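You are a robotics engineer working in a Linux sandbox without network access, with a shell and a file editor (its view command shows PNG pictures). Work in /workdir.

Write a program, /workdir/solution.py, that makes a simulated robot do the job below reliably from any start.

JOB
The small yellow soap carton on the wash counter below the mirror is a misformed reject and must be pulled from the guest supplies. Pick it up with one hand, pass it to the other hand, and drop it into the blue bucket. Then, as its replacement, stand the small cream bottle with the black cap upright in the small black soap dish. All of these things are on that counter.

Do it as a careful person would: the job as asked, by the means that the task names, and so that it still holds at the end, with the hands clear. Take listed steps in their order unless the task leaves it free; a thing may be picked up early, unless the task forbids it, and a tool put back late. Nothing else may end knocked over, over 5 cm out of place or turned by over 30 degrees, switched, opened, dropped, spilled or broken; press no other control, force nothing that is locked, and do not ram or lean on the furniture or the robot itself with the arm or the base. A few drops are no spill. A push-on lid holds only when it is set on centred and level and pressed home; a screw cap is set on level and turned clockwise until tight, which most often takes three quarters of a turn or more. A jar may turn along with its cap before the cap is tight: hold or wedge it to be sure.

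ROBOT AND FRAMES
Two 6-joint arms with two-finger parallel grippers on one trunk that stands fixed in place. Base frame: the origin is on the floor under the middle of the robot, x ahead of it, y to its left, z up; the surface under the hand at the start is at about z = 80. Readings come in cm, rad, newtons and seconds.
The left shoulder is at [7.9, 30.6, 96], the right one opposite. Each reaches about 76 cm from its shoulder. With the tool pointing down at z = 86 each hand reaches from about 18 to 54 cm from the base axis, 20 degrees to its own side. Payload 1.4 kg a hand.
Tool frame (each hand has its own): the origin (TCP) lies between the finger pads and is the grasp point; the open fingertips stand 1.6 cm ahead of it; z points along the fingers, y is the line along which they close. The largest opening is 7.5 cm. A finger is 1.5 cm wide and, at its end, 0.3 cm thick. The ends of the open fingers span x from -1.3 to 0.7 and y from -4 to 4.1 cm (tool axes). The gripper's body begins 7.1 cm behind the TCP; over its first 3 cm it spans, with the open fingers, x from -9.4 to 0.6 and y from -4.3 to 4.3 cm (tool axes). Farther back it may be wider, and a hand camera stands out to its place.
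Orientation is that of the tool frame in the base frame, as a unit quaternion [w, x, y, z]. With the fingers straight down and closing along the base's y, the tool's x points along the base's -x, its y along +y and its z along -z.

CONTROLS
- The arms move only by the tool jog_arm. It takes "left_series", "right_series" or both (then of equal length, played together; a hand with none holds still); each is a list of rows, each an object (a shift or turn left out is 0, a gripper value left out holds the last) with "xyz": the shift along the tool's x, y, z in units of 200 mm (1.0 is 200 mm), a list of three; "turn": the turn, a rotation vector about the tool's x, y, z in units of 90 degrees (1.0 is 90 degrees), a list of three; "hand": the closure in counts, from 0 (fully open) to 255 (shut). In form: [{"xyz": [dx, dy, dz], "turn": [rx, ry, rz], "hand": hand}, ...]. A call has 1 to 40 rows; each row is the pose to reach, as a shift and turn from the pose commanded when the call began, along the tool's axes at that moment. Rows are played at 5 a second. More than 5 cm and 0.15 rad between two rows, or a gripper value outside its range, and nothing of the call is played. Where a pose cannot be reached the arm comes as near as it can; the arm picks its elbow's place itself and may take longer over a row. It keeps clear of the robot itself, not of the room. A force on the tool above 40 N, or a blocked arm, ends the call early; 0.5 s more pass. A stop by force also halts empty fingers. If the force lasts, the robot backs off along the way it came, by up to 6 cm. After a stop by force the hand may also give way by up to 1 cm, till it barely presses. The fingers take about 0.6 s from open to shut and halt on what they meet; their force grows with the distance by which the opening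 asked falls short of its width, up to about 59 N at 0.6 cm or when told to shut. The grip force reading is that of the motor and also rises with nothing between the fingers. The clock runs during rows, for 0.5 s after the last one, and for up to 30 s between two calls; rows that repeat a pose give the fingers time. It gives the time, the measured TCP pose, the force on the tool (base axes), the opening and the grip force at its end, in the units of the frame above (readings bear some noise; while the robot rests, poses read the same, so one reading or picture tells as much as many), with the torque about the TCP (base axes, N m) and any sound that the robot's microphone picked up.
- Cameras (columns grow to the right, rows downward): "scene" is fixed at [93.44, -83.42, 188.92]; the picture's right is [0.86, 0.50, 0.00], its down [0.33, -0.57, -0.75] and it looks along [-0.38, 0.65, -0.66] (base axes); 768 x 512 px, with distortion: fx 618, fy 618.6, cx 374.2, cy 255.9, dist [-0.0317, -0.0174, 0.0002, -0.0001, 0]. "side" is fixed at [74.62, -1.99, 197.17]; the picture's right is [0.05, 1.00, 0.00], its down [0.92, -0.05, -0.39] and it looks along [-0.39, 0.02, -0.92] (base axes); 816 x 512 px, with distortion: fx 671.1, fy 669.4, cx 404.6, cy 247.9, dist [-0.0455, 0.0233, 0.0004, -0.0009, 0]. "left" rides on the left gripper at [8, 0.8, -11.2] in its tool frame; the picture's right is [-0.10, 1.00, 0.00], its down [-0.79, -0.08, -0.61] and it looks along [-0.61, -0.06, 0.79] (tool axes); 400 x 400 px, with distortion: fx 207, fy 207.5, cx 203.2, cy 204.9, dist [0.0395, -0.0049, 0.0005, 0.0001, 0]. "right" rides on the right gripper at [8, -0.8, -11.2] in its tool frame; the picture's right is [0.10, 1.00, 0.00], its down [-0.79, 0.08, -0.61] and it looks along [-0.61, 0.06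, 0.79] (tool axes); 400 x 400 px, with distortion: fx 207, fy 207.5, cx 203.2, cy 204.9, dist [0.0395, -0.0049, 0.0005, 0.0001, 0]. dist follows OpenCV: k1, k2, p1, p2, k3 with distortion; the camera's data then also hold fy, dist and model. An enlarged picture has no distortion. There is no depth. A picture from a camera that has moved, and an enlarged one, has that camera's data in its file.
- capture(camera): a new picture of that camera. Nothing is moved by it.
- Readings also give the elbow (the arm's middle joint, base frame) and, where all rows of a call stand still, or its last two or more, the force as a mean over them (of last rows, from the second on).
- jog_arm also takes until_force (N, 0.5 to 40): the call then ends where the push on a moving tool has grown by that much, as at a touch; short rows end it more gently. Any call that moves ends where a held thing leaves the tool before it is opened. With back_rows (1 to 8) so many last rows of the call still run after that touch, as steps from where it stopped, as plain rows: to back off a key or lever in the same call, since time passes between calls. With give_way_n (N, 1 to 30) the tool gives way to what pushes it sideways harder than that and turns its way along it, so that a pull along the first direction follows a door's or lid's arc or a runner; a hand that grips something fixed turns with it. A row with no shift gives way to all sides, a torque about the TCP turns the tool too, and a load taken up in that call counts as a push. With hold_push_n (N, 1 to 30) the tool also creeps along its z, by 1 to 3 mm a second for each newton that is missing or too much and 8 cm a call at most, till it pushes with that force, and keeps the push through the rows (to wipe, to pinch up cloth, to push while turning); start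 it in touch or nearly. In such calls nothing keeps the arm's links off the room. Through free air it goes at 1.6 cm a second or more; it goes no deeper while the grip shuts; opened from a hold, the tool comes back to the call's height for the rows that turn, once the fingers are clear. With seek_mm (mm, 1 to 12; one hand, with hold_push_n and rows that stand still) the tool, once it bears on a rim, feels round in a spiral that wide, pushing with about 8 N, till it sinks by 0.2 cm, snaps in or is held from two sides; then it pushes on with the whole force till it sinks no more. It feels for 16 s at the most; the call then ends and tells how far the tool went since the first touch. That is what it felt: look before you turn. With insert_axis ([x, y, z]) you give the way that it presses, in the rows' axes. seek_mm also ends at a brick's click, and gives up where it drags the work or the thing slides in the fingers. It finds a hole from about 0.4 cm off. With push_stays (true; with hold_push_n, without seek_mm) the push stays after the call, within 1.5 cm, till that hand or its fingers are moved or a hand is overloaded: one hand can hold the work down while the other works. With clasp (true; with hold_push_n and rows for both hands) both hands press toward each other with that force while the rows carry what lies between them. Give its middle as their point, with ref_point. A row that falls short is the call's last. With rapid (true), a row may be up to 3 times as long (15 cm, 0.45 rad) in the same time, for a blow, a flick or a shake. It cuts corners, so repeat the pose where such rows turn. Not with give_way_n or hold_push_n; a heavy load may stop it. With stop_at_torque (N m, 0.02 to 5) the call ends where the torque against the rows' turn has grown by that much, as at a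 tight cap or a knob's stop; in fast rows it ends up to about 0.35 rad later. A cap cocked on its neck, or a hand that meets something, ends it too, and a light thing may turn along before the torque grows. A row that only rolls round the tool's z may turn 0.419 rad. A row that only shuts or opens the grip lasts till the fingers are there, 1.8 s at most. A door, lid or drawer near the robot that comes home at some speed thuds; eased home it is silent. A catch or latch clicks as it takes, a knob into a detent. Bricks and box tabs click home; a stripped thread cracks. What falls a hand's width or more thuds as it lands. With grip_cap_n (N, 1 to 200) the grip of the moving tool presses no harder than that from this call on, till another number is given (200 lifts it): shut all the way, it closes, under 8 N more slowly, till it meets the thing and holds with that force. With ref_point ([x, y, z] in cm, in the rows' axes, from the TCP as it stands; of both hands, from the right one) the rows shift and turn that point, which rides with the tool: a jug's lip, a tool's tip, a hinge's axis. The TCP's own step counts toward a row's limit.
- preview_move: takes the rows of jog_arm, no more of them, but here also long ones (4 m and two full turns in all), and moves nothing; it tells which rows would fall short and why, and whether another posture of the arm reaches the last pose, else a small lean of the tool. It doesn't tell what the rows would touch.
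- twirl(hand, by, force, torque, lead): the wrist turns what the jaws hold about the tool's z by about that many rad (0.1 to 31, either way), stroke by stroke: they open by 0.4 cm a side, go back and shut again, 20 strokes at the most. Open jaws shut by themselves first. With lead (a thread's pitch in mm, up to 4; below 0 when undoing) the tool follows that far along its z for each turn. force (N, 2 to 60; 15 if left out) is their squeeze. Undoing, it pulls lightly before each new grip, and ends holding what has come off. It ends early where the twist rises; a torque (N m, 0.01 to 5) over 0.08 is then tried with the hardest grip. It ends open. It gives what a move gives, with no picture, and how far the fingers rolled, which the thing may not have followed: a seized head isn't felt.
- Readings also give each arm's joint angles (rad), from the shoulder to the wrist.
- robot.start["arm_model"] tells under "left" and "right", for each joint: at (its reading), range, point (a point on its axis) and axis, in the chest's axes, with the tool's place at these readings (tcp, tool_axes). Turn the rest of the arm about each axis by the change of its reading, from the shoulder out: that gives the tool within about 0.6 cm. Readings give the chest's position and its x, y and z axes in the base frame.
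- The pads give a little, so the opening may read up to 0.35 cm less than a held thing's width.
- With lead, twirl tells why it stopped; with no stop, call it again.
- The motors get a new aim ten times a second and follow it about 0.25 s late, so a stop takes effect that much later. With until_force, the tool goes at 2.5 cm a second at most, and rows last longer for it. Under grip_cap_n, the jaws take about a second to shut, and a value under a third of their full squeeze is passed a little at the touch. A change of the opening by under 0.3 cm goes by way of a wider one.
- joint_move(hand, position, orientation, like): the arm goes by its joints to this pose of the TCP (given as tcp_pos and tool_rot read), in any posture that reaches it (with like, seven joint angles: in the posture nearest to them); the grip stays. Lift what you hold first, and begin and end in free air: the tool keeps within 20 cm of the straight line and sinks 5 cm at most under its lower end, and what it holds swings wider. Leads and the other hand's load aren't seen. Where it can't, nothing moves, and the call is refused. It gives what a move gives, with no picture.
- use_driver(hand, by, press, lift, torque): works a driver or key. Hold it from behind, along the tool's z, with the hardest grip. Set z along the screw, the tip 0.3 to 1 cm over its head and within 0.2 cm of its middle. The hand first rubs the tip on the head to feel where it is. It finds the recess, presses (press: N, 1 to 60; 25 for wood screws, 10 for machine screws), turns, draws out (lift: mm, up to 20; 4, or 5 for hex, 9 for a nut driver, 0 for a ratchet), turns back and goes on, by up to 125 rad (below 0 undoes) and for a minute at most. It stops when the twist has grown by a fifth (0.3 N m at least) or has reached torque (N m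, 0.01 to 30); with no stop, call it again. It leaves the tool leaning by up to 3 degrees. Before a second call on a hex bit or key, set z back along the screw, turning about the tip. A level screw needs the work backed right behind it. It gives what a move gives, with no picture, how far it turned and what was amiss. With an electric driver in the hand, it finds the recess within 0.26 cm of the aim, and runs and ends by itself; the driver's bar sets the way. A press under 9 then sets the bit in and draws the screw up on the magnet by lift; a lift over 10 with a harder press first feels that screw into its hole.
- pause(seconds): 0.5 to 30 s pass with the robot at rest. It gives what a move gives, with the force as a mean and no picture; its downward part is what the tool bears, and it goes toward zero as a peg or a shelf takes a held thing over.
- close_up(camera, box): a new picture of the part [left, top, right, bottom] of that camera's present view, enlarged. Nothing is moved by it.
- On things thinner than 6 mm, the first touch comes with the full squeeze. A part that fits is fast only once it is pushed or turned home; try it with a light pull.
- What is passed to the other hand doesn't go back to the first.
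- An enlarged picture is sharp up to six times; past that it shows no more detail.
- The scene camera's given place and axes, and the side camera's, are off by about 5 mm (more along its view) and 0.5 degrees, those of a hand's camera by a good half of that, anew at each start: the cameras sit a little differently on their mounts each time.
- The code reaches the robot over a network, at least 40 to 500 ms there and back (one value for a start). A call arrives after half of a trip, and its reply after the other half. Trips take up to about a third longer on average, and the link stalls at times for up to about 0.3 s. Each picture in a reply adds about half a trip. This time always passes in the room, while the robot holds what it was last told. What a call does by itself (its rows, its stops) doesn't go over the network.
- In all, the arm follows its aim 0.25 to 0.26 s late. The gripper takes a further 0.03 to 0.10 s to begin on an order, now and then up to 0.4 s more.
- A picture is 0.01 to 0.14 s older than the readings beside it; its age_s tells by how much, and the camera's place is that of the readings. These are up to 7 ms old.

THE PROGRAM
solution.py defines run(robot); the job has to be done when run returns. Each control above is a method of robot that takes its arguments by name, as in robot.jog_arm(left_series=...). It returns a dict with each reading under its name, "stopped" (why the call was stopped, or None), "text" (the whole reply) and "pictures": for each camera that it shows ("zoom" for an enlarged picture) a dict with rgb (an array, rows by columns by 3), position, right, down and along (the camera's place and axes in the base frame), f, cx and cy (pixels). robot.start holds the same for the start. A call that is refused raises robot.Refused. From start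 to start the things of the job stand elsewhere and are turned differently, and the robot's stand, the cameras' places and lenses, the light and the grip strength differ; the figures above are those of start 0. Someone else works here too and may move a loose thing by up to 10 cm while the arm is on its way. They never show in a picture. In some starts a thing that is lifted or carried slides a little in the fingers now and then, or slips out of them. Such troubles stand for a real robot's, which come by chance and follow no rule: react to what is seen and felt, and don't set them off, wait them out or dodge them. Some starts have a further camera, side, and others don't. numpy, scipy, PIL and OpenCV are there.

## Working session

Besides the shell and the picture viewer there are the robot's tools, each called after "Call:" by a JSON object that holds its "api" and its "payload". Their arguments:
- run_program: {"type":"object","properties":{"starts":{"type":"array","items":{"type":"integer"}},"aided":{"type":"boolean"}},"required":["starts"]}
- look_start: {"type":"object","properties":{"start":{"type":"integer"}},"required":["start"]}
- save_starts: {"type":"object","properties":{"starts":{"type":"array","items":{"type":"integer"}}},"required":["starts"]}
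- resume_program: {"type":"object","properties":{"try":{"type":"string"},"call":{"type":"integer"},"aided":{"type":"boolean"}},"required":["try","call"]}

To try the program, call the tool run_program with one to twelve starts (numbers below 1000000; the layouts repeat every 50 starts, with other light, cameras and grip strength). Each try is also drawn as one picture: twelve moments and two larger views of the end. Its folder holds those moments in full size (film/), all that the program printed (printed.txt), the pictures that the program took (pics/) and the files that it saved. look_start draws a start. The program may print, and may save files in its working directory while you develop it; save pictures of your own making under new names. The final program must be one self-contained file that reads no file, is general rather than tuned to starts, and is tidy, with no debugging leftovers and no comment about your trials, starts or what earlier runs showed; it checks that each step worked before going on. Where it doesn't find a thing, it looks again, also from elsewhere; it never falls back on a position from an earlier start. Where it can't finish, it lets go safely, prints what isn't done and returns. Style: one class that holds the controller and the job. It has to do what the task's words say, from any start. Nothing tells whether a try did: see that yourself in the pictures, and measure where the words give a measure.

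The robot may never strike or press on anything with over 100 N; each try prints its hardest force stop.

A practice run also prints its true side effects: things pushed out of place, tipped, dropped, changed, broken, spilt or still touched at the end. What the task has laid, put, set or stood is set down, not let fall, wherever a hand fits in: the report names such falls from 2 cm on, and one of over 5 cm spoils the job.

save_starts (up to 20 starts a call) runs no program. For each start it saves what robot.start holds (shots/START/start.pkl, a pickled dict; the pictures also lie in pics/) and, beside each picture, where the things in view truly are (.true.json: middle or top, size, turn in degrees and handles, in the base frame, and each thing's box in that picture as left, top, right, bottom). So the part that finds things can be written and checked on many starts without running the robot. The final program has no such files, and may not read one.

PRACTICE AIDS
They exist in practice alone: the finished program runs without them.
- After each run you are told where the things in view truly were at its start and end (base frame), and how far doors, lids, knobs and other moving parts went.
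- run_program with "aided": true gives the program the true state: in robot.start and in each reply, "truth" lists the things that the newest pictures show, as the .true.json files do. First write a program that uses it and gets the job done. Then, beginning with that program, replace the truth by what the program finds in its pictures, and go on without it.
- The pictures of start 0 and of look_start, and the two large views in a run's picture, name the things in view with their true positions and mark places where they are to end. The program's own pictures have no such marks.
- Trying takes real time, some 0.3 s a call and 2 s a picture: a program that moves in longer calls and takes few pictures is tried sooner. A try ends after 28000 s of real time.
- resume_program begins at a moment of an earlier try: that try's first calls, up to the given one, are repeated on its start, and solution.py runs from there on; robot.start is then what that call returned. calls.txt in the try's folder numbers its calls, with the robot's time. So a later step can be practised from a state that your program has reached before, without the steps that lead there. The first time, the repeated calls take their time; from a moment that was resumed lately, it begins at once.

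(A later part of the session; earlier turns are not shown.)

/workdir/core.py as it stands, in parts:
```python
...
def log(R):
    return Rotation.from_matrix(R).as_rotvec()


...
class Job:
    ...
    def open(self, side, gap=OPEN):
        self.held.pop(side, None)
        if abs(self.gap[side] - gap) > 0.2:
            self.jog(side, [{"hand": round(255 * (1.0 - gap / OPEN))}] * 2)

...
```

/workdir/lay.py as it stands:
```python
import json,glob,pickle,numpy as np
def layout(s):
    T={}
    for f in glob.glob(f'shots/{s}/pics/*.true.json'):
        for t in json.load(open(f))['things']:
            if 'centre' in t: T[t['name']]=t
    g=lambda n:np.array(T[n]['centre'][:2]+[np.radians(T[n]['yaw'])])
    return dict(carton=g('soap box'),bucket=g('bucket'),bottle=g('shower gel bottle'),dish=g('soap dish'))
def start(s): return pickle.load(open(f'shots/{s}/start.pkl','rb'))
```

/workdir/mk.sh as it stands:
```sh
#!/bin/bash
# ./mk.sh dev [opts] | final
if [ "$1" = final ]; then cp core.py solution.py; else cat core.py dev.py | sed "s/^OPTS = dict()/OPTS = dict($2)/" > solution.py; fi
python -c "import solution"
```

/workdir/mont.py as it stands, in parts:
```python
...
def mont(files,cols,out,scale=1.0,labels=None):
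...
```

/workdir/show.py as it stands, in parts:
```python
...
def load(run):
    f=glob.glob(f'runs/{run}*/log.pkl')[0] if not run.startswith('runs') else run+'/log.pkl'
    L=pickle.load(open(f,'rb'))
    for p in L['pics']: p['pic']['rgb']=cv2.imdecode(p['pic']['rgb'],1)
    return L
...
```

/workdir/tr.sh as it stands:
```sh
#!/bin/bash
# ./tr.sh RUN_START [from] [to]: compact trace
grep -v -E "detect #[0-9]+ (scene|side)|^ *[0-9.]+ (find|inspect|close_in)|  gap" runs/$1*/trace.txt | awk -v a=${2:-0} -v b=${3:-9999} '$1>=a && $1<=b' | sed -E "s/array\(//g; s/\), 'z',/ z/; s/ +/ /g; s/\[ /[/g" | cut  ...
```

Call:
{"api": "run_program", "payload": {"starts": [30,31,32,33,34,35,36,37,38,39]}}

```text
start 30: the program ran to its end; ended at 196 s after 94 calls; force stops 0; side effects: soap box was dropped, not set down; picture: runs/031_start30/film.png
truly, at the start (base frame, cm): soap box middle [68.6, -12.6, 80.8], turned -151.0 degrees; bucket middle [63.2, 20.8, 93.2], turned 180.0 degrees; shower gel bottle middle [61.7, 0.6, 84.5], turned 48.0 degrees; soap dish top [63.1, -24.1, 80.5], turned -107.0 degrees; soap dish middle [63.1, -24.1, 80.8], turned -107.0 degrees; towel ring middle [41.0, -45.0, 67.0], turned to 0.0 degrees (shut 0.0, open 100.0); bucket handle middle [63.3, 34.1, 103.8], turned to 93.0 degrees (shut 93.0, open -93.0); bottle cap middle [61.7, 0.6, 88.6], turned 48.0 degrees
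truly, at the end (base frame, cm): soap box middle [63.0, 24.7, 81.2], turned -91.0 degrees; bucket middle [63.2, 20.8, 93.2], turned 180.0 degrees; shower gel bottle middle [63.5, -24.4, 85.0], turned 46.0 degrees; soap dish top [63.1, -24.1, 80.5], turned -107.0 degrees; bottle cap middle [63.5, -24.4, 89.1], turned 46.0 degrees; bucket handle middle [63.3, 34.1, 103.8], turned to 93.0 degrees (shut 93.0, open -93.0); soap dish middle [63.1, -24.1, 80.8], turned -107.0 degrees; towel ring middle [41.0, -45.0, 67.0], turned to 0.0 degrees (shut 0.0, open 100.0)
truly, parts that move: towel ring turns from 0 (shut) to 100 (open) degrees: 0 at the start, 0 to 0 on the way, 0 at the end; bucket handle turns from 93 (shut) to -93 (open) degrees: 93 at the start, 93 to 93 on the way, 93 at the end; basin stopper slides from 0 (shut) to 13 (open) mm: 13 at the start, 13 to 13 on the way, 13 at the end

start 31: the program ran to its end; ended at 226 s after 107 calls; force stops 0; side effects: none; picture: runs/031_start31/film.png
truly, at the start (base frame, cm): soap box middle [57.1, -19.5, 80.8], turned 118.0 degrees; bucket middle [57.6, 22.7, 93.2], turned 88.0 degrees; shower gel bottle middle [57.5, 1.5, 84.5], turned -154.0 degrees; soap dish top [52.2, -31.4, 80.5], turned 83.0 degrees; soap dish middle [52.2, -31.4, 80.8], turned 83.0 degrees; towel ring middle [31.0, -45.0, 67.0], turned to 0.0 degrees (shut 0.0, open 100.0); squeegee middle [70.3, 51.8, 81.2], turned 90.0 degrees; bottle cap middle [57.5, 1.5, 88.6], turned -154.0 degrees; top drawer middle [58.2, 45.2, 58.0], slid to 0.0 (shut 0.0, open 38.0); cleaning cloth middle [78.6, -39.5, 81.8], its own corners [[77.1, -31.4, 80.7], [78.5, -43.7, 81.4], [78.6, -38.8, 83.1], [78.0, -34.6, 80.9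]], 35% lying open; bucket handle middle [70.9, 22.3, 103.8], turned to 93.0 degrees (shut 93.0, open -93.0); round tray middle [79.2, -39.5, 81.5], turned -90.0 degrees; sponge middle [79.0, 44.0, 81.6]
truly, at the end (base frame, cm): soap box middle [65.0, 21.3, 83.4], turned 168.0 degrees; bucket middle [57.6, 22.7, 93.2], turned 88.0 degrees; shower gel bottle middle [52.2, -31.0, 85.0], turned -164.0 degrees; soap dish top [52.2, -31.4, 80.5], turned 83.0 degrees; bottle cap middle [52.2, -31.0, 89.1], turned -164.0 degrees; soap dish middle [52.2, -31.4, 80.8], turned 83.0 degrees; towel ring middle [31.0, -45.0, 67.0], turned to 0.0 degrees (shut 0.0, open 100.0)
truly, parts that move: towel ring turns from 0 (shut) to 100 (open) degrees: 0 at the start, 0 to 0 on the way, 0 at the end; top drawer slides from 0 (shut) to 380 (open) mm: 0 at the start, 0 to 0 on the way, 0 at the end; bucket handle turns from 93 (shut) to -93 (open) degrees: 93 at the start, 93 to 93 on the way, 93 at the end; basin stopper slides from 0 (shut) to 13 (open) mm: 13 at the start, 13 to 13 on the way, 13 at the end
Setback: the right hand does not see the carton where it was

start 32: the program ran to its end; ended at 175 s after 91 calls; force stops 0; side effects: none; picture: runs/031_start32/film.png
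truly, at the start (base frame, cm): soap box middle [49.6, -8.1, 80.8], turned -111.0 degrees; bucket middle [56.9, 21.8, 93.2], turned 80.0 degrees; shower gel bottle middle [51.0, -0.5, 84.5], turned -103.0 degrees; soap dish top [49.7, -26.8, 80.5], turned 164.0 degrees; soap dish middle [49.7, -26.8, 80.8], turned 164.0 degrees; towel ring middle [36.0, -45.0, 67.0], turned to 0.0 degrees (shut 0.0, open 100.0); bottle cap middle [51.0, -0.5, 88.6], turned -103.0 degrees; squeegee middle [75.3, 51.8, 81.2], turned 90.0 degrees; top drawer middle [63.2, 45.2, 58.0], slid to 0.0 (shut 0.0, open 38.0); bucket handle middle [70.0, 19.5, 103.8], turned to 93.0 degrees (shut 93.0, open -93.0)
truly, at the end (base frame, cm): soap box middle [50.6, 21.7, 81.2], turned -20.0 degrees; bucket middle [56.9, 21.8, 93.2], turned 80.0 degrees; shower gel bottle middle [49.8, -26.9, 85.0], turned -102.0 degrees; soap dish top [49.7, -26.8, 80.5], turned 164.0 degrees; bottle cap middle [49.8, -26.9, 89.1], turned -102.0 degrees; soap dish middle [49.7, -26.8, 80.8], turned 164.0 degrees; towel ring middle [36.0, -45.0, 67.0], turned to 0.0 degrees (shut 0.0, open 100.0)
truly, parts that move: towel ring turns from 0 (shut) to 100 (open) degrees: 0 at the start, 0 to 0 on the way, 0 at the end; top drawer slides from 0 (shut) to 380 (open) mm: 0 at the start, 0 to 0 on the way, 0 at the end; bucket handle turns from 93 (shut) to -93 (open) degrees: 93 at the start, 93 to 93 on the way, 93 at the end; right cupboard door turns from 0 (shut) to 100 (open) degrees: 0 at the start, 0 to 0 on the way, 0 at the end

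start 33: the program ran to its end; ended at 207 s after 105 calls; force stops 0; side effects: none; picture: runs/031_start33/film.png
truly, at the start (base frame, cm): soap box middle [44.8, -21.9, 80.8], turned 34.0 degrees; bucket middle [59.8, 19.5, 93.2], turned -102.0 degrees; shower gel bottle middle [64.4, -8.3, 84.5], turned 73.0 degrees; soap dish top [52.5, -35.0, 80.5], turned 73.0 degrees; soap dish middle [52.5, -35.0, 80.8], turned 73.0 degrees; bucket handle middle [46.8, 22.2, 103.8], turned to 93.0 degrees (shut 93.0, open -93.0); towel ring middle [36.0, -45.0, 67.0], turned to 0.0 degrees (shut 0.0, open 100.0); bottle cap middle [64.4, -8.3, 88.6], turned 73.0 degrees
truly, at the end (base frame, cm): soap box middle [65.0, 15.9, 82.5], turned -16.0 degrees; bucket middle [59.8, 19.5, 93.2], turned -102.0 degrees; shower gel bottle middle [52.8, -35.1, 85.0], turned 73.0 degrees; soap dish top [52.5, -35.0, 80.5], turned 73.0 degrees; bottle cap middle [52.8, -35.1, 89.1], turned 73.0 degrees; bucket handle middle [46.8, 22.2, 103.8], turned to 93.0 degrees (shut 93.0, open -93.0); soap dish middle [52.5, -35.0, 80.8], turned 73.0 degrees; towel ring middle [36.0, -45.0, 67.0], turned to 0.0 degrees (shut 0.0, open 100.0)
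truly, parts that move: bucket handle turns from 93 (shut) to -93 (open) degrees: 93 at the start, 93 to 93 on the way, 93 at the end; towel ring turns from 0 (shut) to 100 (open) degrees: 0 at the start, 0 to 0 on the way, 0 at the end; right cupboard door turns from 0 (shut) to 100 (open) degrees: 0 at the start, 0 to 0 on the way, 0 at the end; basin stopper slides from 0 (shut) to 13 (open) mm: 13 at the start, 13 to 13 on the way, 13 at the end
Setback: the right hand does not see the carton where it was

start 34: the program ran to its end; ended at 171 s after 88 calls; force stops 0; side effects: none; picture: runs/031_start34/film.png
truly, at the start (base frame, cm): soap box middle [43.8, -12.3, 80.8], turned -81.0 degrees; bucket middle [55.0, 22.4, 93.2], turned -92.0 degrees; shower gel bottle middle [55.8, 3.1, 84.5], turned -165.0 degrees; soap dish top [63.8, -5.7, 80.5], turned -90.0 degrees; bucket handle middle [41.7, 22.9, 103.8], turned to 93.0 degrees (shut 93.0, open -93.0); towel ring middle [36.0, -40.0, 67.0], turned to 0.0 degrees (shut 0.0, open 100.0); soap dish middle [63.8, -5.7, 80.8], turned -90.0 degrees; bottle cap middle [55.8, 3.1, 88.6], turned -165.0 degrees; squeegee middle [75.3, 56.8, 81.2], turned 90.0 degrees; top drawer middle [63.2, 50.2, 58.0], slid to 0.0 (shut 0.0, open 38.0); cleaning cloth middle [83.6, -34.5, 81.8], its own corners [[82.1, -26.4, 80.7], [83.5, -38.7, 81.4], [83.6, -33.8, 83.1], [83.0, -29.6, 80.9]], 35% lying open
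truly, at the end (base frame, cm): soap box middle [48.9, 20.6, 82.5], turned 23.0 degrees; bucket middle [55.0, 22.4, 93.2], turned -92.0 degrees; shower gel bottle middle [64.0, -5.6, 85.0], turned -167.0 degrees; soap dish top [63.8, -5.7, 80.5], turned -90.0 degrees; bucket handle middle [41.7, 22.9, 103.8], turned to 93.0 degrees (shut 93.0, open -93.0); towel ring middle [36.0, -40.0, 67.0], turned to 0.0 degrees (shut 0.0, open 100.0)
truly, parts that move: bucket handle turns from 93 (shut) to -93 (open) degrees: 93 at the start, 93 to 93 on the way, 93 at the end; towel ring turns from 0 (shut) to 100 (open) degrees: 0 at the start, 0 to 0 on the way, 0 at the end; top drawer slides from 0 (shut) to 380 (open) mm: 0 at the start, 0 to 0 on the way, 0 at the end; right cupboard door turns from 0 (shut) to 100 (open) degrees: 0 at the start, 0 to 0 on the way, 0 at the end; basin stopper slides from 0 (shut) to 13 (open) mm: 13 at the start, 13 to 13 on the way, 13 at the end

start 35: the program ran to its end; ended at 451 s after 101 calls; force stops 0; side effects: none; picture: runs/031_start35/film.png
truly, at the start (base frame, cm): soap box middle [50.6, -7.4, 80.8], turned 172.0 degrees; bucket middle [57.9, 23.6, 93.2], turned 0.0 degrees; shower gel bottle middle [59.4, -1.9, 84.5], turned 15.0 degrees; soap dish top [62.0, -12.3, 80.5], turned 174.0 degrees; towel ring middle [31.0, -45.0, 67.0], turned to 0.0 degrees (shut 0.0, open 100.0); soap dish middle [62.0, -12.3, 80.8], turned 174.0 degrees; squeegee middle [70.3, 51.8, 81.2], turned 90.0 degrees; bottle cap middle [59.4, -1.9, 88.6], turned 15.0 degrees; top drawer middle [58.2, 45.2, 58.0], slid to 0.0 (shut 0.0, open 38.0); bucket handle middle [58.0, 10.3, 103.8], turned to 93.0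 degrees (shut 93.0, open -93.0); cleaning cloth middle [78.6, -39.5, 81.8], its own corners [[77.1, -31.4, 80.7], [78.5, -43.7, 81.4], [78.6, -38.8, 83.1], [78.0, -34.6, 80.9]], 35% lying open; round tray middle [79.2, -39.5, 81.5], turned -90.0 degrees; sponge middle [79.0, 44.0, 81.6]
truly, at the end (base frame, cm): soap box middle [42.7, -19.3, 80.8], turned -91.0 degrees; bucket middle [57.9, 23.6, 93.2], turned 0.0 degrees; shower gel bottle middle [59.4, -1.9, 84.5], turned 15.0 degrees; soap dish top [62.0, -12.3, 80.5], turned 174.0 degrees; towel ring middle [31.0, -45.0, 67.0], turned to 0.0 degrees (shut 0.0, open 100.0); bottle cap middle [59.4, -1.9, 88.6], turned 15.0 degrees; soap dish middle [62.0, -12.3, 80.8], turned 174.0 degrees
truly, parts that move: towel ring turns from 0 (shut) to 100 (open) degrees: 0 at the start, 0 to 0 on the way, 0 at the end; top drawer slides from 0 (shut) to 380 (open) mm: 0 at the start, 0 to 0 on the way, 0 at the end; bucket handle turns from 93 (shut) to -93 (open) degrees: 93 at the start, 93 to 93 on the way, 93 at the end; right cupboard door turns from 0 (shut) to 100 (open) degrees: 0 at the start, 0 to 0 on the way, 0 at the end
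Setback: the left hand does not see the carton
Setback: the left hand does not see the carton
Setback: the left hand does not see the carton
Setback: the left hand does not see the carton
Setback: the left hand does not see the carton
Setback: the left hand does not see the carton
Setback: the left hand does not see the carton
Setback: the left hand does not see the carton
Setback: the left hand does not see the carton
Setback: the left hand does not see the carton
Setback: the left hand does not see the carton
Setback: the left hand does not see the carton
Not done: pass the carton to the other hand
Not done: drop the carton into the bucket
Not done: stand the bottle in the soap dish

start 36: the program ran to its end; ended at 174 s after 86 calls; force stops 0; side effects: none; picture: runs/031_start36/film.png
truly, at the start (base frame, cm): soap box middle [59.4, -14.6, 80.8], turned -67.0 degrees; bucket middle [56.9, 20.9, 93.2], turned -180.0 degrees; shower gel bottle middle [53.1, -2.8, 84.5], turned 21.0 degrees; soap dish top [46.8, -28.5, 80.5], turned 30.0 degrees; soap dish middle [46.8, -28.5, 80.8], turned 30.0 degrees; bucket handle middle [56.8, 34.2, 103.8], turned to 93.0 degrees (shut 93.0, open -93.0); towel ring middle [31.0, -45.0, 67.0], turned to 0.0 degrees (shut 0.0, open 100.0); bottle cap middle [53.1, -2.8, 88.6], turned 21.0 degrees; squeegee middle [70.3, 51.8, 81.2], turned 90.0 degrees; top drawer middle [58.2, 45.2, 58.0], slid to 0.0 (shut 0.0, open 38.0); cleaning cloth middle [78.6, -39.5, 81.8], its own corners [[77.1, -31.4, 80.7], [78.5, -43.7, 81.4], [78.6, -38.8, 83.1], [78.0, -34.6, 80.9]], 35% lying open; round tray middle [79.2, -39.5, 81.5], turned -90.0 degrees; sponge middle [79.0, 44.0, 81.6]
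truly, at the end (base frame, cm): soap box middle [59.3, 28.2, 82.4], turned -18.0 degrees; bucket middle [56.9, 20.9, 93.2], turned -180.0 degrees; shower gel bottle middle [46.8, -28.9, 85.0], turned 20.0 degrees; soap dish top [46.8, -28.5, 80.5], turned 30.0 degrees; bottle cap middle [46.8, -28.9, 89.1], turned 20.0 degrees; soap dish middle [46.8, -28.5, 80.8], turned 30.0 degrees; bucket handle middle [56.8, 34.2, 103.8], turned to 93.0 degrees (shut 93.0, open -93.0); towel ring middle [31.0, -45.0, 67.0], turned to 0.0 degrees (shut 0.0, open 100.0)
truly, parts that move: bucket handle turns from 93 (shut) to -93 (open) degrees: 93 at the start, 93 to 93 on the way, 93 at the end; towel ring turns from 0 (shut) to 100 (open) degrees: 0 at the start, 0 to 0 on the way, 0 at the end; top drawer slides from 0 (shut) to 380 (open) mm: 0 at the start, 0 to 0 on the way, 0 at the end; basin stopper slides from 0 (shut) to 13 (open) mm: 13 at the start, 13 to 13 on the way, 13 at the end

start 37: the program ran to its end; ended at 203 s after 97 calls; force stops 0; side effects: none; picture: runs/031_start37/film.png
truly, at the start (base frame, cm): soap box middle [42.4, -11.2, 80.8], turned 157.0 degrees; bucket middle [48.4, 15.2, 93.2], turned 15.0 degrees; shower gel bottle middle [55.7, -9.4, 84.5], turned -18.0 degrees; soap dish top [53.1, -31.9, 80.5], turned -32.0 degrees; soap dish middle [53.1, -31.9, 80.8], turned -32.0 degrees; bottle cap middle [55.7, -9.4, 88.6], turned -18.0 degrees; towel ring middle [31.0, -50.0, 67.0], turned to 0.0 degrees (shut 0.0, open 100.0); squeegee middle [70.3, 46.8, 81.2], turned 90.0 degrees; top drawer middle [58.2, 40.2, 58.0], slid to 0.0 (shut 0.0, open 38.0); bucket handle middle [51.8, 2.4, 103.8], turned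 to 93.0 degrees (shut 93.0, open -93.0); sponge middle [79.0, 39.0, 81.6]; cleaning cloth middle [78.6, -44.5, 81.8], its own corners [[77.1, -36.4, 80.7], [78.5, -48.7, 81.4], [78.6, -43.8, 83.1], [78.0, -39.6, 80.9]], 35% lying open; round tray middle [79.2, -44.5, 81.5], turned -90.0 degrees
truly, at the end (base frame, cm): soap box middle [41.9, 19.0, 83.4], turned 106.0 degrees; bucket middle [48.4, 15.2, 93.2], turned 15.0 degrees; shower gel bottle middle [53.4, -31.7, 85.0], turned -19.0 degrees; soap dish top [53.1, -31.9, 80.5], turned -32.0 degrees; bottle cap middle [53.4, -31.7, 89.1], turned -19.0 degrees; soap dish middle [53.1, -31.9, 80.8], turned -32.0 degrees; bucket handle middle [51.8, 2.4, 103.8], turned to 93.0 degrees (shut 93.0, open -93.0); towel ring middle [31.0, -50.0, 67.0], turned to 0.0 degrees (shut 0.0, open 100.0)
truly, parts that move: towel ring turns from 0 (shut) to 100 (open) degrees: 0 at the start, 0 to 0 on the way, 0 at the end; top drawer slides from 0 (shut) to 380 (open) mm: 0 at the start, 0 to 0 on the way, 0 at the end; bucket handle turns from 93 (shut) to -93 (open) degrees: 93 at the start, 93 to 93 on the way, 93 at the end; right cupboard door turns from 0 (shut) to 100 (open) degrees: 0 at the start, 0 to 0 on the way, 0 at the end; basin stopper slides from 0 (shut) to 13 (open) mm: 13 at the start, 13 to 13 on the way, 13 at the end

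start 38: the program ran to its end; ended at 313 s after 143 calls; force stops 0; side effects: none; picture: runs/031_start38/film.png
truly, at the start (base frame, cm): soap box middle [50.0, -13.3, 80.8], turned -168.0 degrees; bucket middle [64.8, 24.1, 93.2], turned 179.0 degrees; shower gel bottle middle [56.7, -10.5, 84.5], turned 1.0 degrees; soap dish top [66.1, -11.4, 80.5], turned -3.0 degrees; towel ring middle [41.0, -45.0, 67.0], turned to 0.0 degrees (shut 0.0, open 100.0); bottle cap middle [56.7, -10.5, 88.6], turned 1.0 degrees; soap dish middle [66.1, -11.4, 80.8], turned -3.0 degrees; bucket handle middle [64.9, 37.4, 103.8], turned to 93.0 degrees (shut 93.0, open -93.0)
truly, at the end (base frame, cm): soap box middle [64.3, 18.0, 81.2], turned 71.0 degrees; bucket middle [64.8, 24.1, 93.2], turned 179.0 degrees; shower gel bottle middle [66.4, -11.4, 85.0], turned 151.0 degrees; soap dish top [66.1, -11.4, 80.5], turned -3.0 degrees; bucket handle middle [64.9, 37.4, 103.8], turned to 93.0 degrees (shut 93.0, open -93.0); towel ring middle [41.0, -45.0, 67.0], turned to 0.0 degrees (shut 0.0, open 100.0); bottle cap middle [66.4, -11.4, 89.1], turned 151.0 degrees
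truly, parts that move: towel ring turns from 0 (shut) to 100 (open) degrees: 0 at the start, 0 to 0 on the way, 0 at the end; bucket handle turns from 93 (shut) to -93 (open) degrees: 93 at the start, 93 to 93 on the way, 93 at the end; right cupboard door turns from 0 (shut) to 100 (open) degrees: 0 at the start, 0 to 0 on the way, 0 at the end; basin stopper slides from 0 (shut) to 13 (open) mm: 13 at the start, 13 to 13 on the way, 13 at the end
Setback: the right hand cannot get at the dish with this grip

start 39: the program ran to its end; ended at 181 s after 91 calls; force stops 0; side effects: none; picture: runs/031_start39/film.png
truly, at the start (base frame, cm): soap box middle [48.6, -18.8, 80.8], turned 19.0 degrees; bucket middle [61.8, 18.8, 93.2], turned -89.0 degrees; shower gel bottle middle [63.8, -11.4, 84.5], turned 164.0 degrees; soap dish top [52.5, -34.4, 80.5], turned 158.0 degrees; soap dish middle [52.5, -34.4, 80.8], turned 158.0 degrees; bucket handle middle [48.5, 18.5, 103.8], turned to 93.0 degrees (shut 93.0, open -93.0); towel ring middle [41.0, -50.0, 67.0], turned to 0.0 degrees (shut 0.0, open 100.0); bottle cap middle [63.8, -11.4, 88.6], turned 164.0 degrees
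truly, at the end (base frame, cm): soap box middle [60.7, 18.0, 83.4], turned 136.0 degrees; bucket middle [61.8, 18.8, 93.2], turned -89.0 degrees; shower gel bottle middle [52.7, -34.4, 85.0], turned 161.0 degrees; soap dish top [52.5, -34.4, 80.5], turned 158.0 degrees; bottle cap middle [52.7, -34.4, 89.1], turned 161.0 degrees; soap dish middle [52.5, -34.4, 80.8], turned 158.0 degrees; bucket handle middle [48.5, 18.5, 103.8], turned to 93.0 degrees (shut 93.0, open -93.0); towel ring middle [41.0, -50.0, 67.0], turned to 0.0 degrees (shut 0.0, open 100.0)
truly, parts that move: bucket handle turns from 93 (shut) to -93 (open) degrees: 93 at the start, 93 to 93 on the way, 93 at the end; towel ring turns from 0 (shut) to 100 (open) degrees: 0 at the start, 0 to 0 on the way, 0 at the end; right cupboard door turns from 0 (shut) to 100 (open) degrees: 0 at the start, 0 to 0 on the way, 0 at the end; basin stopper slides from 0 (shut) to 13 (open) mm: 13 at the start, 13 to 13 on the way, 13 at the end
```

View /workdir/runs/031_start30/film.png

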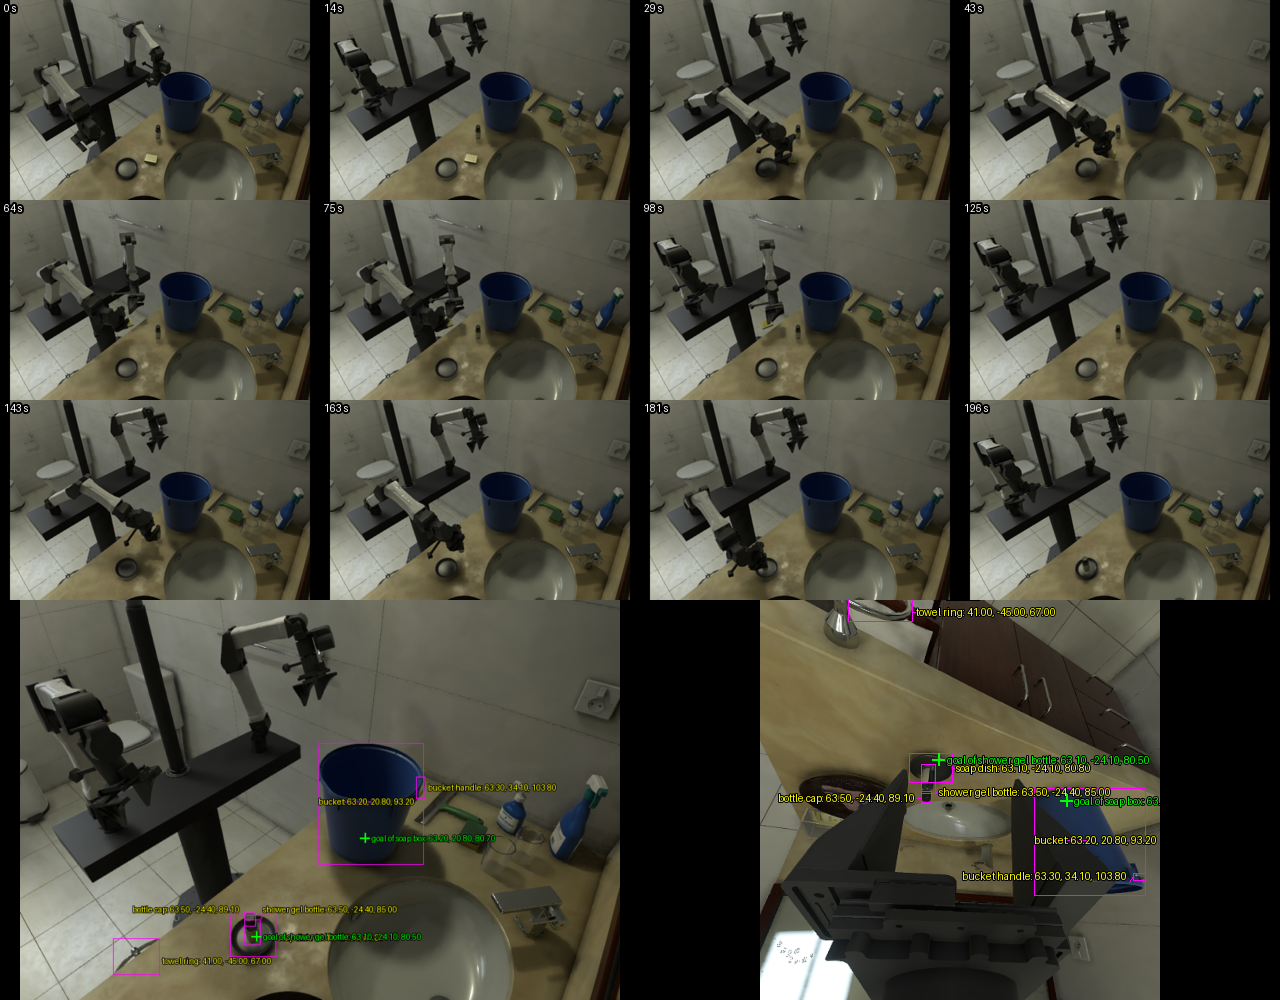

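```bash
cd /workdir; ls runs/031_start30 runs/031_start30/film; cat runs/031_start30/printed.txt; ./mk.sh dev
```

```text
runs/031_start30:
calls.txt
film
film.png
pics
printed.txt
solution.py

runs/031_start30/film:
00_0s.png
01_14s.png
02_29s.png
03_43s.png
04_64s.png
05_75s.png
06_98s.png
07_125s.png
08_143s.png
09_163s.png
10_181s.png
11_196s.png
```

Call:
{"api": "run_program", "payload": {"starts": [30,35], "aided": true}}

```text
start 30: the program ran to its end; ended at 218 s after 102 calls; force stops 0; side effects: soap box was dropped, not set down; picture: runs/032_start30/film.png
truly, at the start (base frame, cm): soap box middle [68.6, -12.6, 80.8], turned -151.0 degrees; bucket middle [63.2, 20.8, 93.2], turned 180.0 degrees; shower gel bottle middle [61.7, 0.6, 84.5], turned 48.0 degrees; soap dish top [63.1, -24.1, 80.5], turned -107.0 degrees; soap dish middle [63.1, -24.1, 80.8], turned -107.0 degrees; towel ring middle [41.0, -45.0, 67.0], turned to 0.0 degrees (shut 0.0, open 100.0); bucket handle middle [63.3, 34.1, 103.8], turned to 93.0 degrees (shut 93.0, open -93.0); bottle cap middle [61.7, 0.6, 88.6], turned 48.0 degrees
truly, at the end (base frame, cm): soap box middle [62.4, 24.8, 81.2], turned -95.0 degrees; bucket middle [63.2, 20.8, 93.2], turned 180.0 degrees; shower gel bottle middle [63.0, -25.3, 85.0], turned 44.0 degrees; soap dish top [63.1, -24.1, 80.5], turned -107.0 degrees; bottle cap middle [63.0, -25.3, 89.1], turned 44.0 degrees; soap dish middle [63.1, -24.1, 80.8], turned -107.0 degrees; bucket handle middle [63.3, 34.1, 103.8], turned to 93.0 degrees (shut 93.0, open -93.0); towel ring middle [41.0, -45.0, 67.0], turned to 0.0 degrees (shut 0.0, open 100.0)
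truly, parts that move: towel ring turns from 0 (shut) to 100 (open) degrees: 0 at the start, 0 to 0 on the way, 0 at the end; bucket handle turns from 93 (shut) to -93 (open) degrees: 93 at the start, 93 to 93 on the way, 93 at the end; basin stopper slides from 0 (shut) to 13 (open) mm: 13 at the start, 13 to 13 on the way, 13 at the end
END 218.2 passed True discarded True placed True pics 49 F 15

start 35: the program ran to its end; ended at 242 s after 113 calls; force stops 0; side effects: none; picture: runs/032_start35/film.png
truly, at the start (base frame, cm): soap box middle [50.6, -7.4, 80.8], turned 172.0 degrees; bucket middle [57.9, 23.6, 93.2], turned 0.0 degrees; shower gel bottle middle [59.4, -1.9, 84.5], turned 15.0 degrees; soap dish top [62.0, -12.3, 80.5], turned 174.0 degrees; towel ring middle [31.0, -45.0, 67.0], turned to 0.0 degrees (shut 0.0, open 100.0); soap dish middle [62.0, -12.3, 80.8], turned 174.0 degrees; squeegee middle [70.3, 51.8, 81.2], turned 90.0 degrees; bottle cap middle [59.4, -1.9, 88.6], turned 15.0 degrees; top drawer middle [58.2, 45.2, 58.0], slid to 0.0 (shut 0.0, open 38.0); bucket handle middle [58.0, 10.3, 103.8], turned to 93.0 degrees (shut 93.0, open -93.0); cleaning cloth middle [78.6, -39.5, 81.8], its own corners [[77.1, -31.4, 80.7], [78.5, -43.7, 81.4], [78.6, -38.8, 83.1], [78.0, -34.6, 80.9]], 35% lying open; round tray middle [79.2, -39.5, 81.5], turned -90.0 degrees; sponge middle [79.0, 44.0, 81.6]
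truly, at the end (base frame, cm): soap box middle [63.0, 27.6, 82.5], turned -117.0 degrees; bucket middle [57.9, 23.6, 93.2], turned 0.0 degrees; shower gel bottle middle [62.1, -13.0, 85.0], turned -5.0 degrees; soap dish top [62.0, -12.3, 80.5], turned 174.0 degrees; bottle cap middle [62.1, -13.0, 89.1], turned -5.0 degrees; towel ring middle [31.0, -45.0, 67.0], turned to 0.0 degrees (shut 0.0, open 100.0); soap dish middle [62.0, -12.3, 80.8], turned 174.0 degrees
truly, parts that move: towel ring turns from 0 (shut) to 100 (open) degrees: 0 at the start, 0 to 0 on the way, 0 at the end; top drawer slides from 0 (shut) to 380 (open) mm: 0 at the start, 0 to 0 on the way, 0 at the end; bucket handle turns from 93 (shut) to -93 (open) degrees: 93 at the start, 93 to 93 on the way, 93 at the end; right cupboard door turns from 0 (shut) to 100 (open) degrees: 0 at the start, 0 to 0 on the way, 0 at the end; basin stopper slides from 0 (shut) to 13 (open) mm: 13 at the start, 13 to 13 on the way, 13 at the end
Setback: the carton slipped out of the right hand
END 241.6 passed True discarded True placed True pics 55 F 10
```

```bash
cd /workdir && ./tr.sh 032_start30 95 150; cat > t_drop.py <<'EOF'
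import pickle,glob,numpy as np,re
out=[]
for f in sorted(glob.glob('runs/*/log.pkl')):
    if int(f[5:8])<11: continue
    L=pickle.load(open(f,'rb'));best=None
    for p in L['pics']:
        h=p['held'].get('left')
        if h and h[0]=='carton' and 'bucket' in p['things']:
            P,R=p['pose']['left'];c=P+R@h[1][0]
            if np.linalg.norm((c-p['things']['bucket'][0])[:2])<8:
                T={t['name']:t for t in p['truth'] or [] if 'centre' in t}
                best=(c[2].round(1),f[5:-8],(c-p['things']['bucket'][0])[:2].round(1).tolist(),R[:,2].round(2).tolist(),T.get('soap box',{}).get('centre'),T.get('soap box',{}).get('tilt'),T.get('bucket',{}).get('centre'))
    if best: out.append(best)
out.sort(key=lambda o:o[0])
print(len(out),[o[0] for o in out])
for o in out[:3]+out[-8:]+[o for o in out if '032_start30' in o[1]]: print(*o)
EOF
python t_drop.py | sed 's/np.float64//g'
```

```text
 101.9 fit #22 left carton 0.93 [50.85 -10.87 88.22] err [-0.35 -0.47 -1.38] swing [0.4 -0.3 2.2]
 101.9 grip [1.52 0. 0.87] [16. 118. -118.] true [0.73 -1.2 0.41] tilt 19
 101.9 travel left ([61.92, 20.48, 120.57] z [0.98, -0.06, -0.19]))
 119.5 open left
 120.9 reply None thud 7.5 7.45
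 120.9 travel left ([24., 42., 106.] z [0.43, 0. , -0.9 ]))
 129.9 pick bottle
 129.9 travel left ([24., 42., 106.] z [0.43, 0. , -0.9 ]))
 129.9 open right 7.5
 129.9 travel right ([57.95, -7.4 , 86.65] z [0.34, 0.72, -0.61]))
 140.1 detect #33 right bottle 0.65 [61.79 0.76 84.54] err [0.09 0.16 0.04] swing [-0.8 -1.6 0. ]
 140.1 align 
 140.1 astray {'left': [-0.13, 0.75, 2.95]), 'right': [0.47, 1.78, 1.2 ])}
 144.9 move right at [59.59 -3.03 85.36] off [-0.28 0.42 0.1 ] 0.7 F [-6.9 -3.1 -0.2]
 146.8 move right at [60. -3.47 85.19] off [0.13 -0.02 -0.07] 0.4 F [-3. -1.2 0. ]
 146.8 fit #34 right bottle 0.70 [61.24 -0.41 84.66] err [-0.46 -1.01 0.16] swing [0.5 0.5 -0. ]
 149.4 move right at [59.6 -3.85 84.58] off [-0.05 0.01 -0.7 ] 0.5 F [3.5 2.3 -0.1]
62 [(113.0), (113.1), (113.3), (113.4), (113.5), (113.6), (113.6), (113.7), (113.7), (113.7), (113.7), (113.7), (113.8), (113.8), (113.8), (113.9), (113.9), (113.9), (113.9), (113.9), (113.9), (113.9), (114.0), (114.0), (114.1), (114.2), (114.2), (114.3), (114.3), (114.4), (114.5), (114.5), (114.6), (114.6), (114.8), (114.9), (115.0), (115.0), (115.1), (115.2), (115.3), (115.3), (115.4), (115.4), (115.4), (115.4), (115.5), (115.6), (115.6), (115.6), (115.6), (115.7), (115.9), (115.9), (116.0), (116.4), (116.8), (117.4), (117.6), (118.8), (119.1), (120.0)]
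113.0 019_start69 [0.0, 0.2] [0.81, -0.1, -0.58] [59.6, 28.7, 112.1] 89 [59.8, 28.6, 93.2]
113.1 011_start1 [-0.2, 0.4] [0.76, -0.06, -0.65] [51.3, 18.4, 111.9] 89 [52.3, 17.4, 93.2]
113.3 012_start16 [0.2, -0.0] [0.66, -0.07, -0.75] [51.1, 26.7, 113.8] 87 [51.4, 26.2, 93.2]
116.0 022_start55 [-0.3, -0.2] [0.79, 0.18, -0.58] [52.5, 23.2, 116.4] 91 [54.5, 24.1, 93.2]
116.4 026_start28 [-0.3, -0.4] [0.82, -0.38, -0.43] [55.2, 12.3, 118.3] 91 [56.5, 13.2, 93.2]
116.8 030_start60 [0.0, 0.1] [0.86, -0.33, -0.39] [60.2, 11.1, 116.6] 90 [60.0, 12.9, 93.2]
117.4 030_start59 [-0.1, -0.1] [0.94, -0.18, -0.3] [62.2, 19.6, 116.6] 89 [64.0, 20.1, 93.2]
117.6 028_start27 [0.2, -0.5] [0.93, -0.26, -0.25] [61.1, 15.0, 118.6] 89 [61.3, 16.0, 93.2]
118.8 032_start30 [-0.7, 0.2] [0.98, -0.05, -0.19] [61.7, 20.2, 120.7] 91 [63.2, 20.8, 93.2]
119.1 029_start77 [-0.3, -0.2] [0.83, -0.53, -0.19] [61.0, 15.0, 118.9] 90 [61.3, 16.0, 93.2]
120.0 030_start73 [-0.8, -0.0] [0.89, -0.42, -0.17] [62.0, 15.9, 121.3] 90 [63.1, 15.9, 93.2]
118.8 032_start30 [-0.7, 0.2] [0.98, -0.05, -0.19] [61.7, 20.2, 120.7] 91 [63.2, 20.8, 93.2]
```

```bash
cd /workdir && ls runs/031_start35/pics | head -70 | tr '\n' ' '; sed -n 20,50p runs/031_start35/calls.txt | tr '\n' ';'; cat mont.py
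```

```text
000_left.json 000_left.png 000_right.json 000_right.png 000_scene.json 000_scene.png 000_side.json 000_side.png 001_zoom.json 001_zoom.png 002_zoom.json 002_zoom.png 004_zoom.json 004_zoom.png 005_zoom.json 005_zoom.png 006_zoom.json 006_zoom.png 008_zoom.json 008_zoom.png 009_zoom.json 009_zoom.png 012_zoom.json 012_zoom.png 013_zoom.json 013_zoom.png 014_zoom.json 014_zoom.png 017_zoom.json 017_zoom.png 018_zoom.json 018_zoom.png 019_zoom.json 019_zoom.png 021_zoom.json 021_zoom.png 024_zoom.json 024_zoom.png 028_zoom.json 028_zoom.png 031_zoom.json 031_zoom.png 036_zoom.json 036_zoom.png 041_zoom.json 041_zoom.png 045_zoom.json 045_zoom.png 050_zoom.json 050_zoom.png 053_zoom.json 053_zoom.png 057_zoom.json 057_zoom.png 061_zoom.json 061_zoom.png 066_zoom.json 066_zoom.png 069_zoom.json 069_zoom.png 073_zoom.json 073_zoom.png 077_zoom.json 077_zoom.png 081_zoom.json 081_zoom.png 085_zoom.json 085_zoom.png 089_zoom.json 089_zoom.png 20 26.9 s close_up;21 30.1 s jog_arm;22 32.9 s jog_arm;23 33.0 s close_up;24 44.1 s jog_arm;25 44.2 s close_up;26 45.5 s jog_arm;27 56.1 s jog_arm;28 58.5 s jog_arm;29 58.6 s close_up;30 72.5 s jog_arm;31 79.0 s jog_arm;32 79.1 s close_up;33 90.9 s jog_arm;34 91.7 s jog_arm;35 91.8 s close_up;36 106.3 s jog_arm;37 112.6 s jog_arm;38 112.7 s close_up;39 122.9 s jog_arm;40 123.0 s close_up;41 136.8 s jog_arm;42 142.6 s jog_arm;43 142.8 s close_up;44 153.6 s jog_arm;45 154.4 s jog_arm;46 154.5 s close_up;47 168.0 s jog_arm;48 169.4 s jog_arm;49 174.5 s jog_arm;50 174.6 s close_up;import sys, cv2, numpy as np
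def mont(files,cols,out,scale=1.0,labels=None):
    ims=[cv2.imread(f) if isinstance(f,str) else f for f in files]
    ims=[i if i is not None else np.zeros((10,10,3),np.uint8) for i in ims]
    ims=[cv2.resize(i,None,fx=scale,fy=scale,interpolation=cv2.INTER_AREA if scale<1 else cv2.INTER_CUBIC) for i in ims]
    h=max(i.shape[0] for i in ims); w=max(i.shape[1] for i in ims)
    rows=(len(ims)+cols-1)//cols
    M=np.zeros((rows*h,cols*w,3),np.uint8)
    for k,i in enumerate(ims):
        r,c=divmod(k,cols); M[r*h:r*h+i.shape[0],c*w:c*w+i.shape[1]]=i
        if labels: cv2.putText(M,str(labels[k]),(c*w+4,r*h+16),0,0.5,(0,255,255),1)
    cv2.imwrite(out,M)
```

View /workdir/runs/031_start35/film.png

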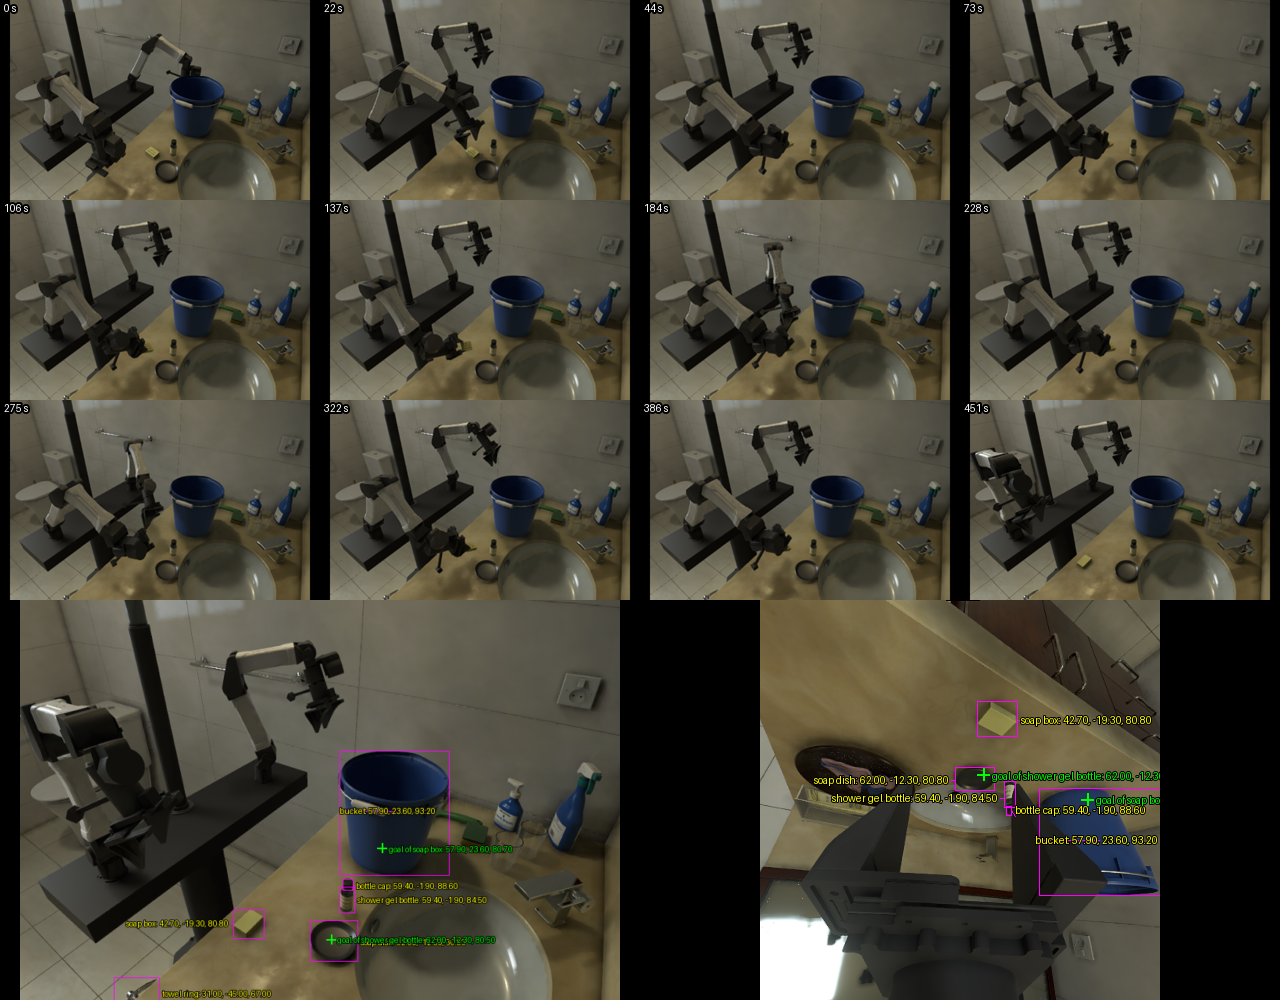

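```bash
cd /workdir && python - <<'EOF'
from off import *
fs=[f'runs/031_start35/pics/{k:03d}_zoom.png' for k in (13,14,17,18,19,21,24,28,31,36,41,45)]
mont([ (255*(cv2.imread(f)/255.)**.7).astype(np.uint8)[:400,:400] for f in fs],4,'v/m1.png',1,[f[-12:-9] for f in fs])
EOF
sed -n 1,20p runs/031_start35/calls.txt | tr '\n' ';'; ./tr.sh 032_start35 14 60
```

```text
1 0.1 s close_up;2 0.2 s close_up;3 4.5 s jog_arm;4 4.6 s close_up;5 4.9 s close_up;6 5.0 s close_up;7 5.2 s close_up;8 5.4 s close_up;9 13.3 s jog_arm;10 13.4 s close_up;11 13.8 s close_up;12 13.9 s close_up;13 21.7 s jog_arm;14 21.8 s close_up;15 21.9 s close_up;16 22.7 s close_up;17 24.8 s jog_arm;18 24.9 s close_up;19 26.9 s jog_arm;20 26.9 s close_up; 14.3 calibrate left 
 14.3 fit #7 left fingers 0.46 [23.85 42.08 106.47] err swing [0. 0. 0.]
 14.3 mount [0.11 -0.06 0.26]
 14.3 pick carton
 14.3 travel left ([24., 42., 106.] z [0.43, 0. , -0.9 ]))
 14.3 open right 7.5
 14.3 travel right ([49.32, -6.9 , 88.31] z [0.64, -0.1 , -0.77]))
 24.1 detect #12 right carton 0.92 [50.32 -6.76 81.64] err [-0.28 0.64 0.84] swing [4.5 -1.2 -0. ]
 24.1 align 
 24.1 astray {'left': [-0.74, 0.4 , 0.79]), 'right': [-0.74, 0.4 , 0.79])}
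 27.4 move right at [49.56 -6.3 84.82] off [0.11 0.05 0.06] 0.2 F [1.3 0.2 1.4]
 27.4 fit #13 right carton 0.82 [51.04 -6.7 80.82] err [0.44 0.7 0.02] swing [-1. -0.2 0. ]
 29.7 move right at [49.24 -6.3 81.84] off [-0.04 0.11 0.09] 0.3 F [0.4 0.7 1.9]
 29.7 fit #14 right carton 0.72 [51.04 -6.92 80.63] err [0.44 0.48 -0.17] swing [-0.3 0.3 0. ]
 29.7 grasp right carton ([51.04, -6.92, 80.63] z [-0.02, -0.06, 1. ])) 4.2
 35.8 move right at [48.88 -6.42 87.03] off [-0.32 -0.07 -0.66] 1.3 F [0.6 -0.2 -1.9]
 35.8 fit #15 right carton 0.66 [50.51 -6.82 86.01] err [0.21 0.38 -0.09] swing [-0.7 1.4 0.1]
 35.8 fit #15 right carton 0.66 [50.46 -6.82 86.03] err [0.16 0.38 -0.07] swing [-0.8 1.6 0.1]
 35.8 grip [-0.59 -0.15 1.87] [-167. -2. 63.] true [-0.6 -0.54 1.68] tilt 1
 35.8 hand_over
 35.8 travel left ([24., 42., 106.] z [0.43, 0. , -0.9 ]))
 35.8 travel right ([50.44, -13.24, 90.55] z [0.29, 0.91, -0.3 ]))
 43.9 reply stopped in row 15 (right hand): the held thing left the tool; the commanded pose is now the measured one None 7.49 1.06
 43.9 !! the carton slipped out of the right hand
 43.9 open right 7.5
 50.5 move right at [48.72 -10.11 99.16] off [0.02 -0.03 -0.44] 0.3 F [0. -0.1 -2.5]
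 50.5 travel left ([24., 42., 106.] z [0.43, 0. , -0.9 ]))
 50.5 travel right ([32., -32., 106.] z [0.41, 0.15, -0.9 ]))
 56.6 detect #18 right carton 0.86 [43.01 -12.96 81.13] err [1.31 -1.76 0.33] swing [0.3 -1. 0. ]
 56.6 pick carton
 56.6 travel left ([24., 42., 106.] z [0.43, 0. , -0.9 ]))
 56.6 open right 7.5
 56.6 travel right ([40.84, -12.31, 88.35] z [0.52, 0.23, -0.82]))
```

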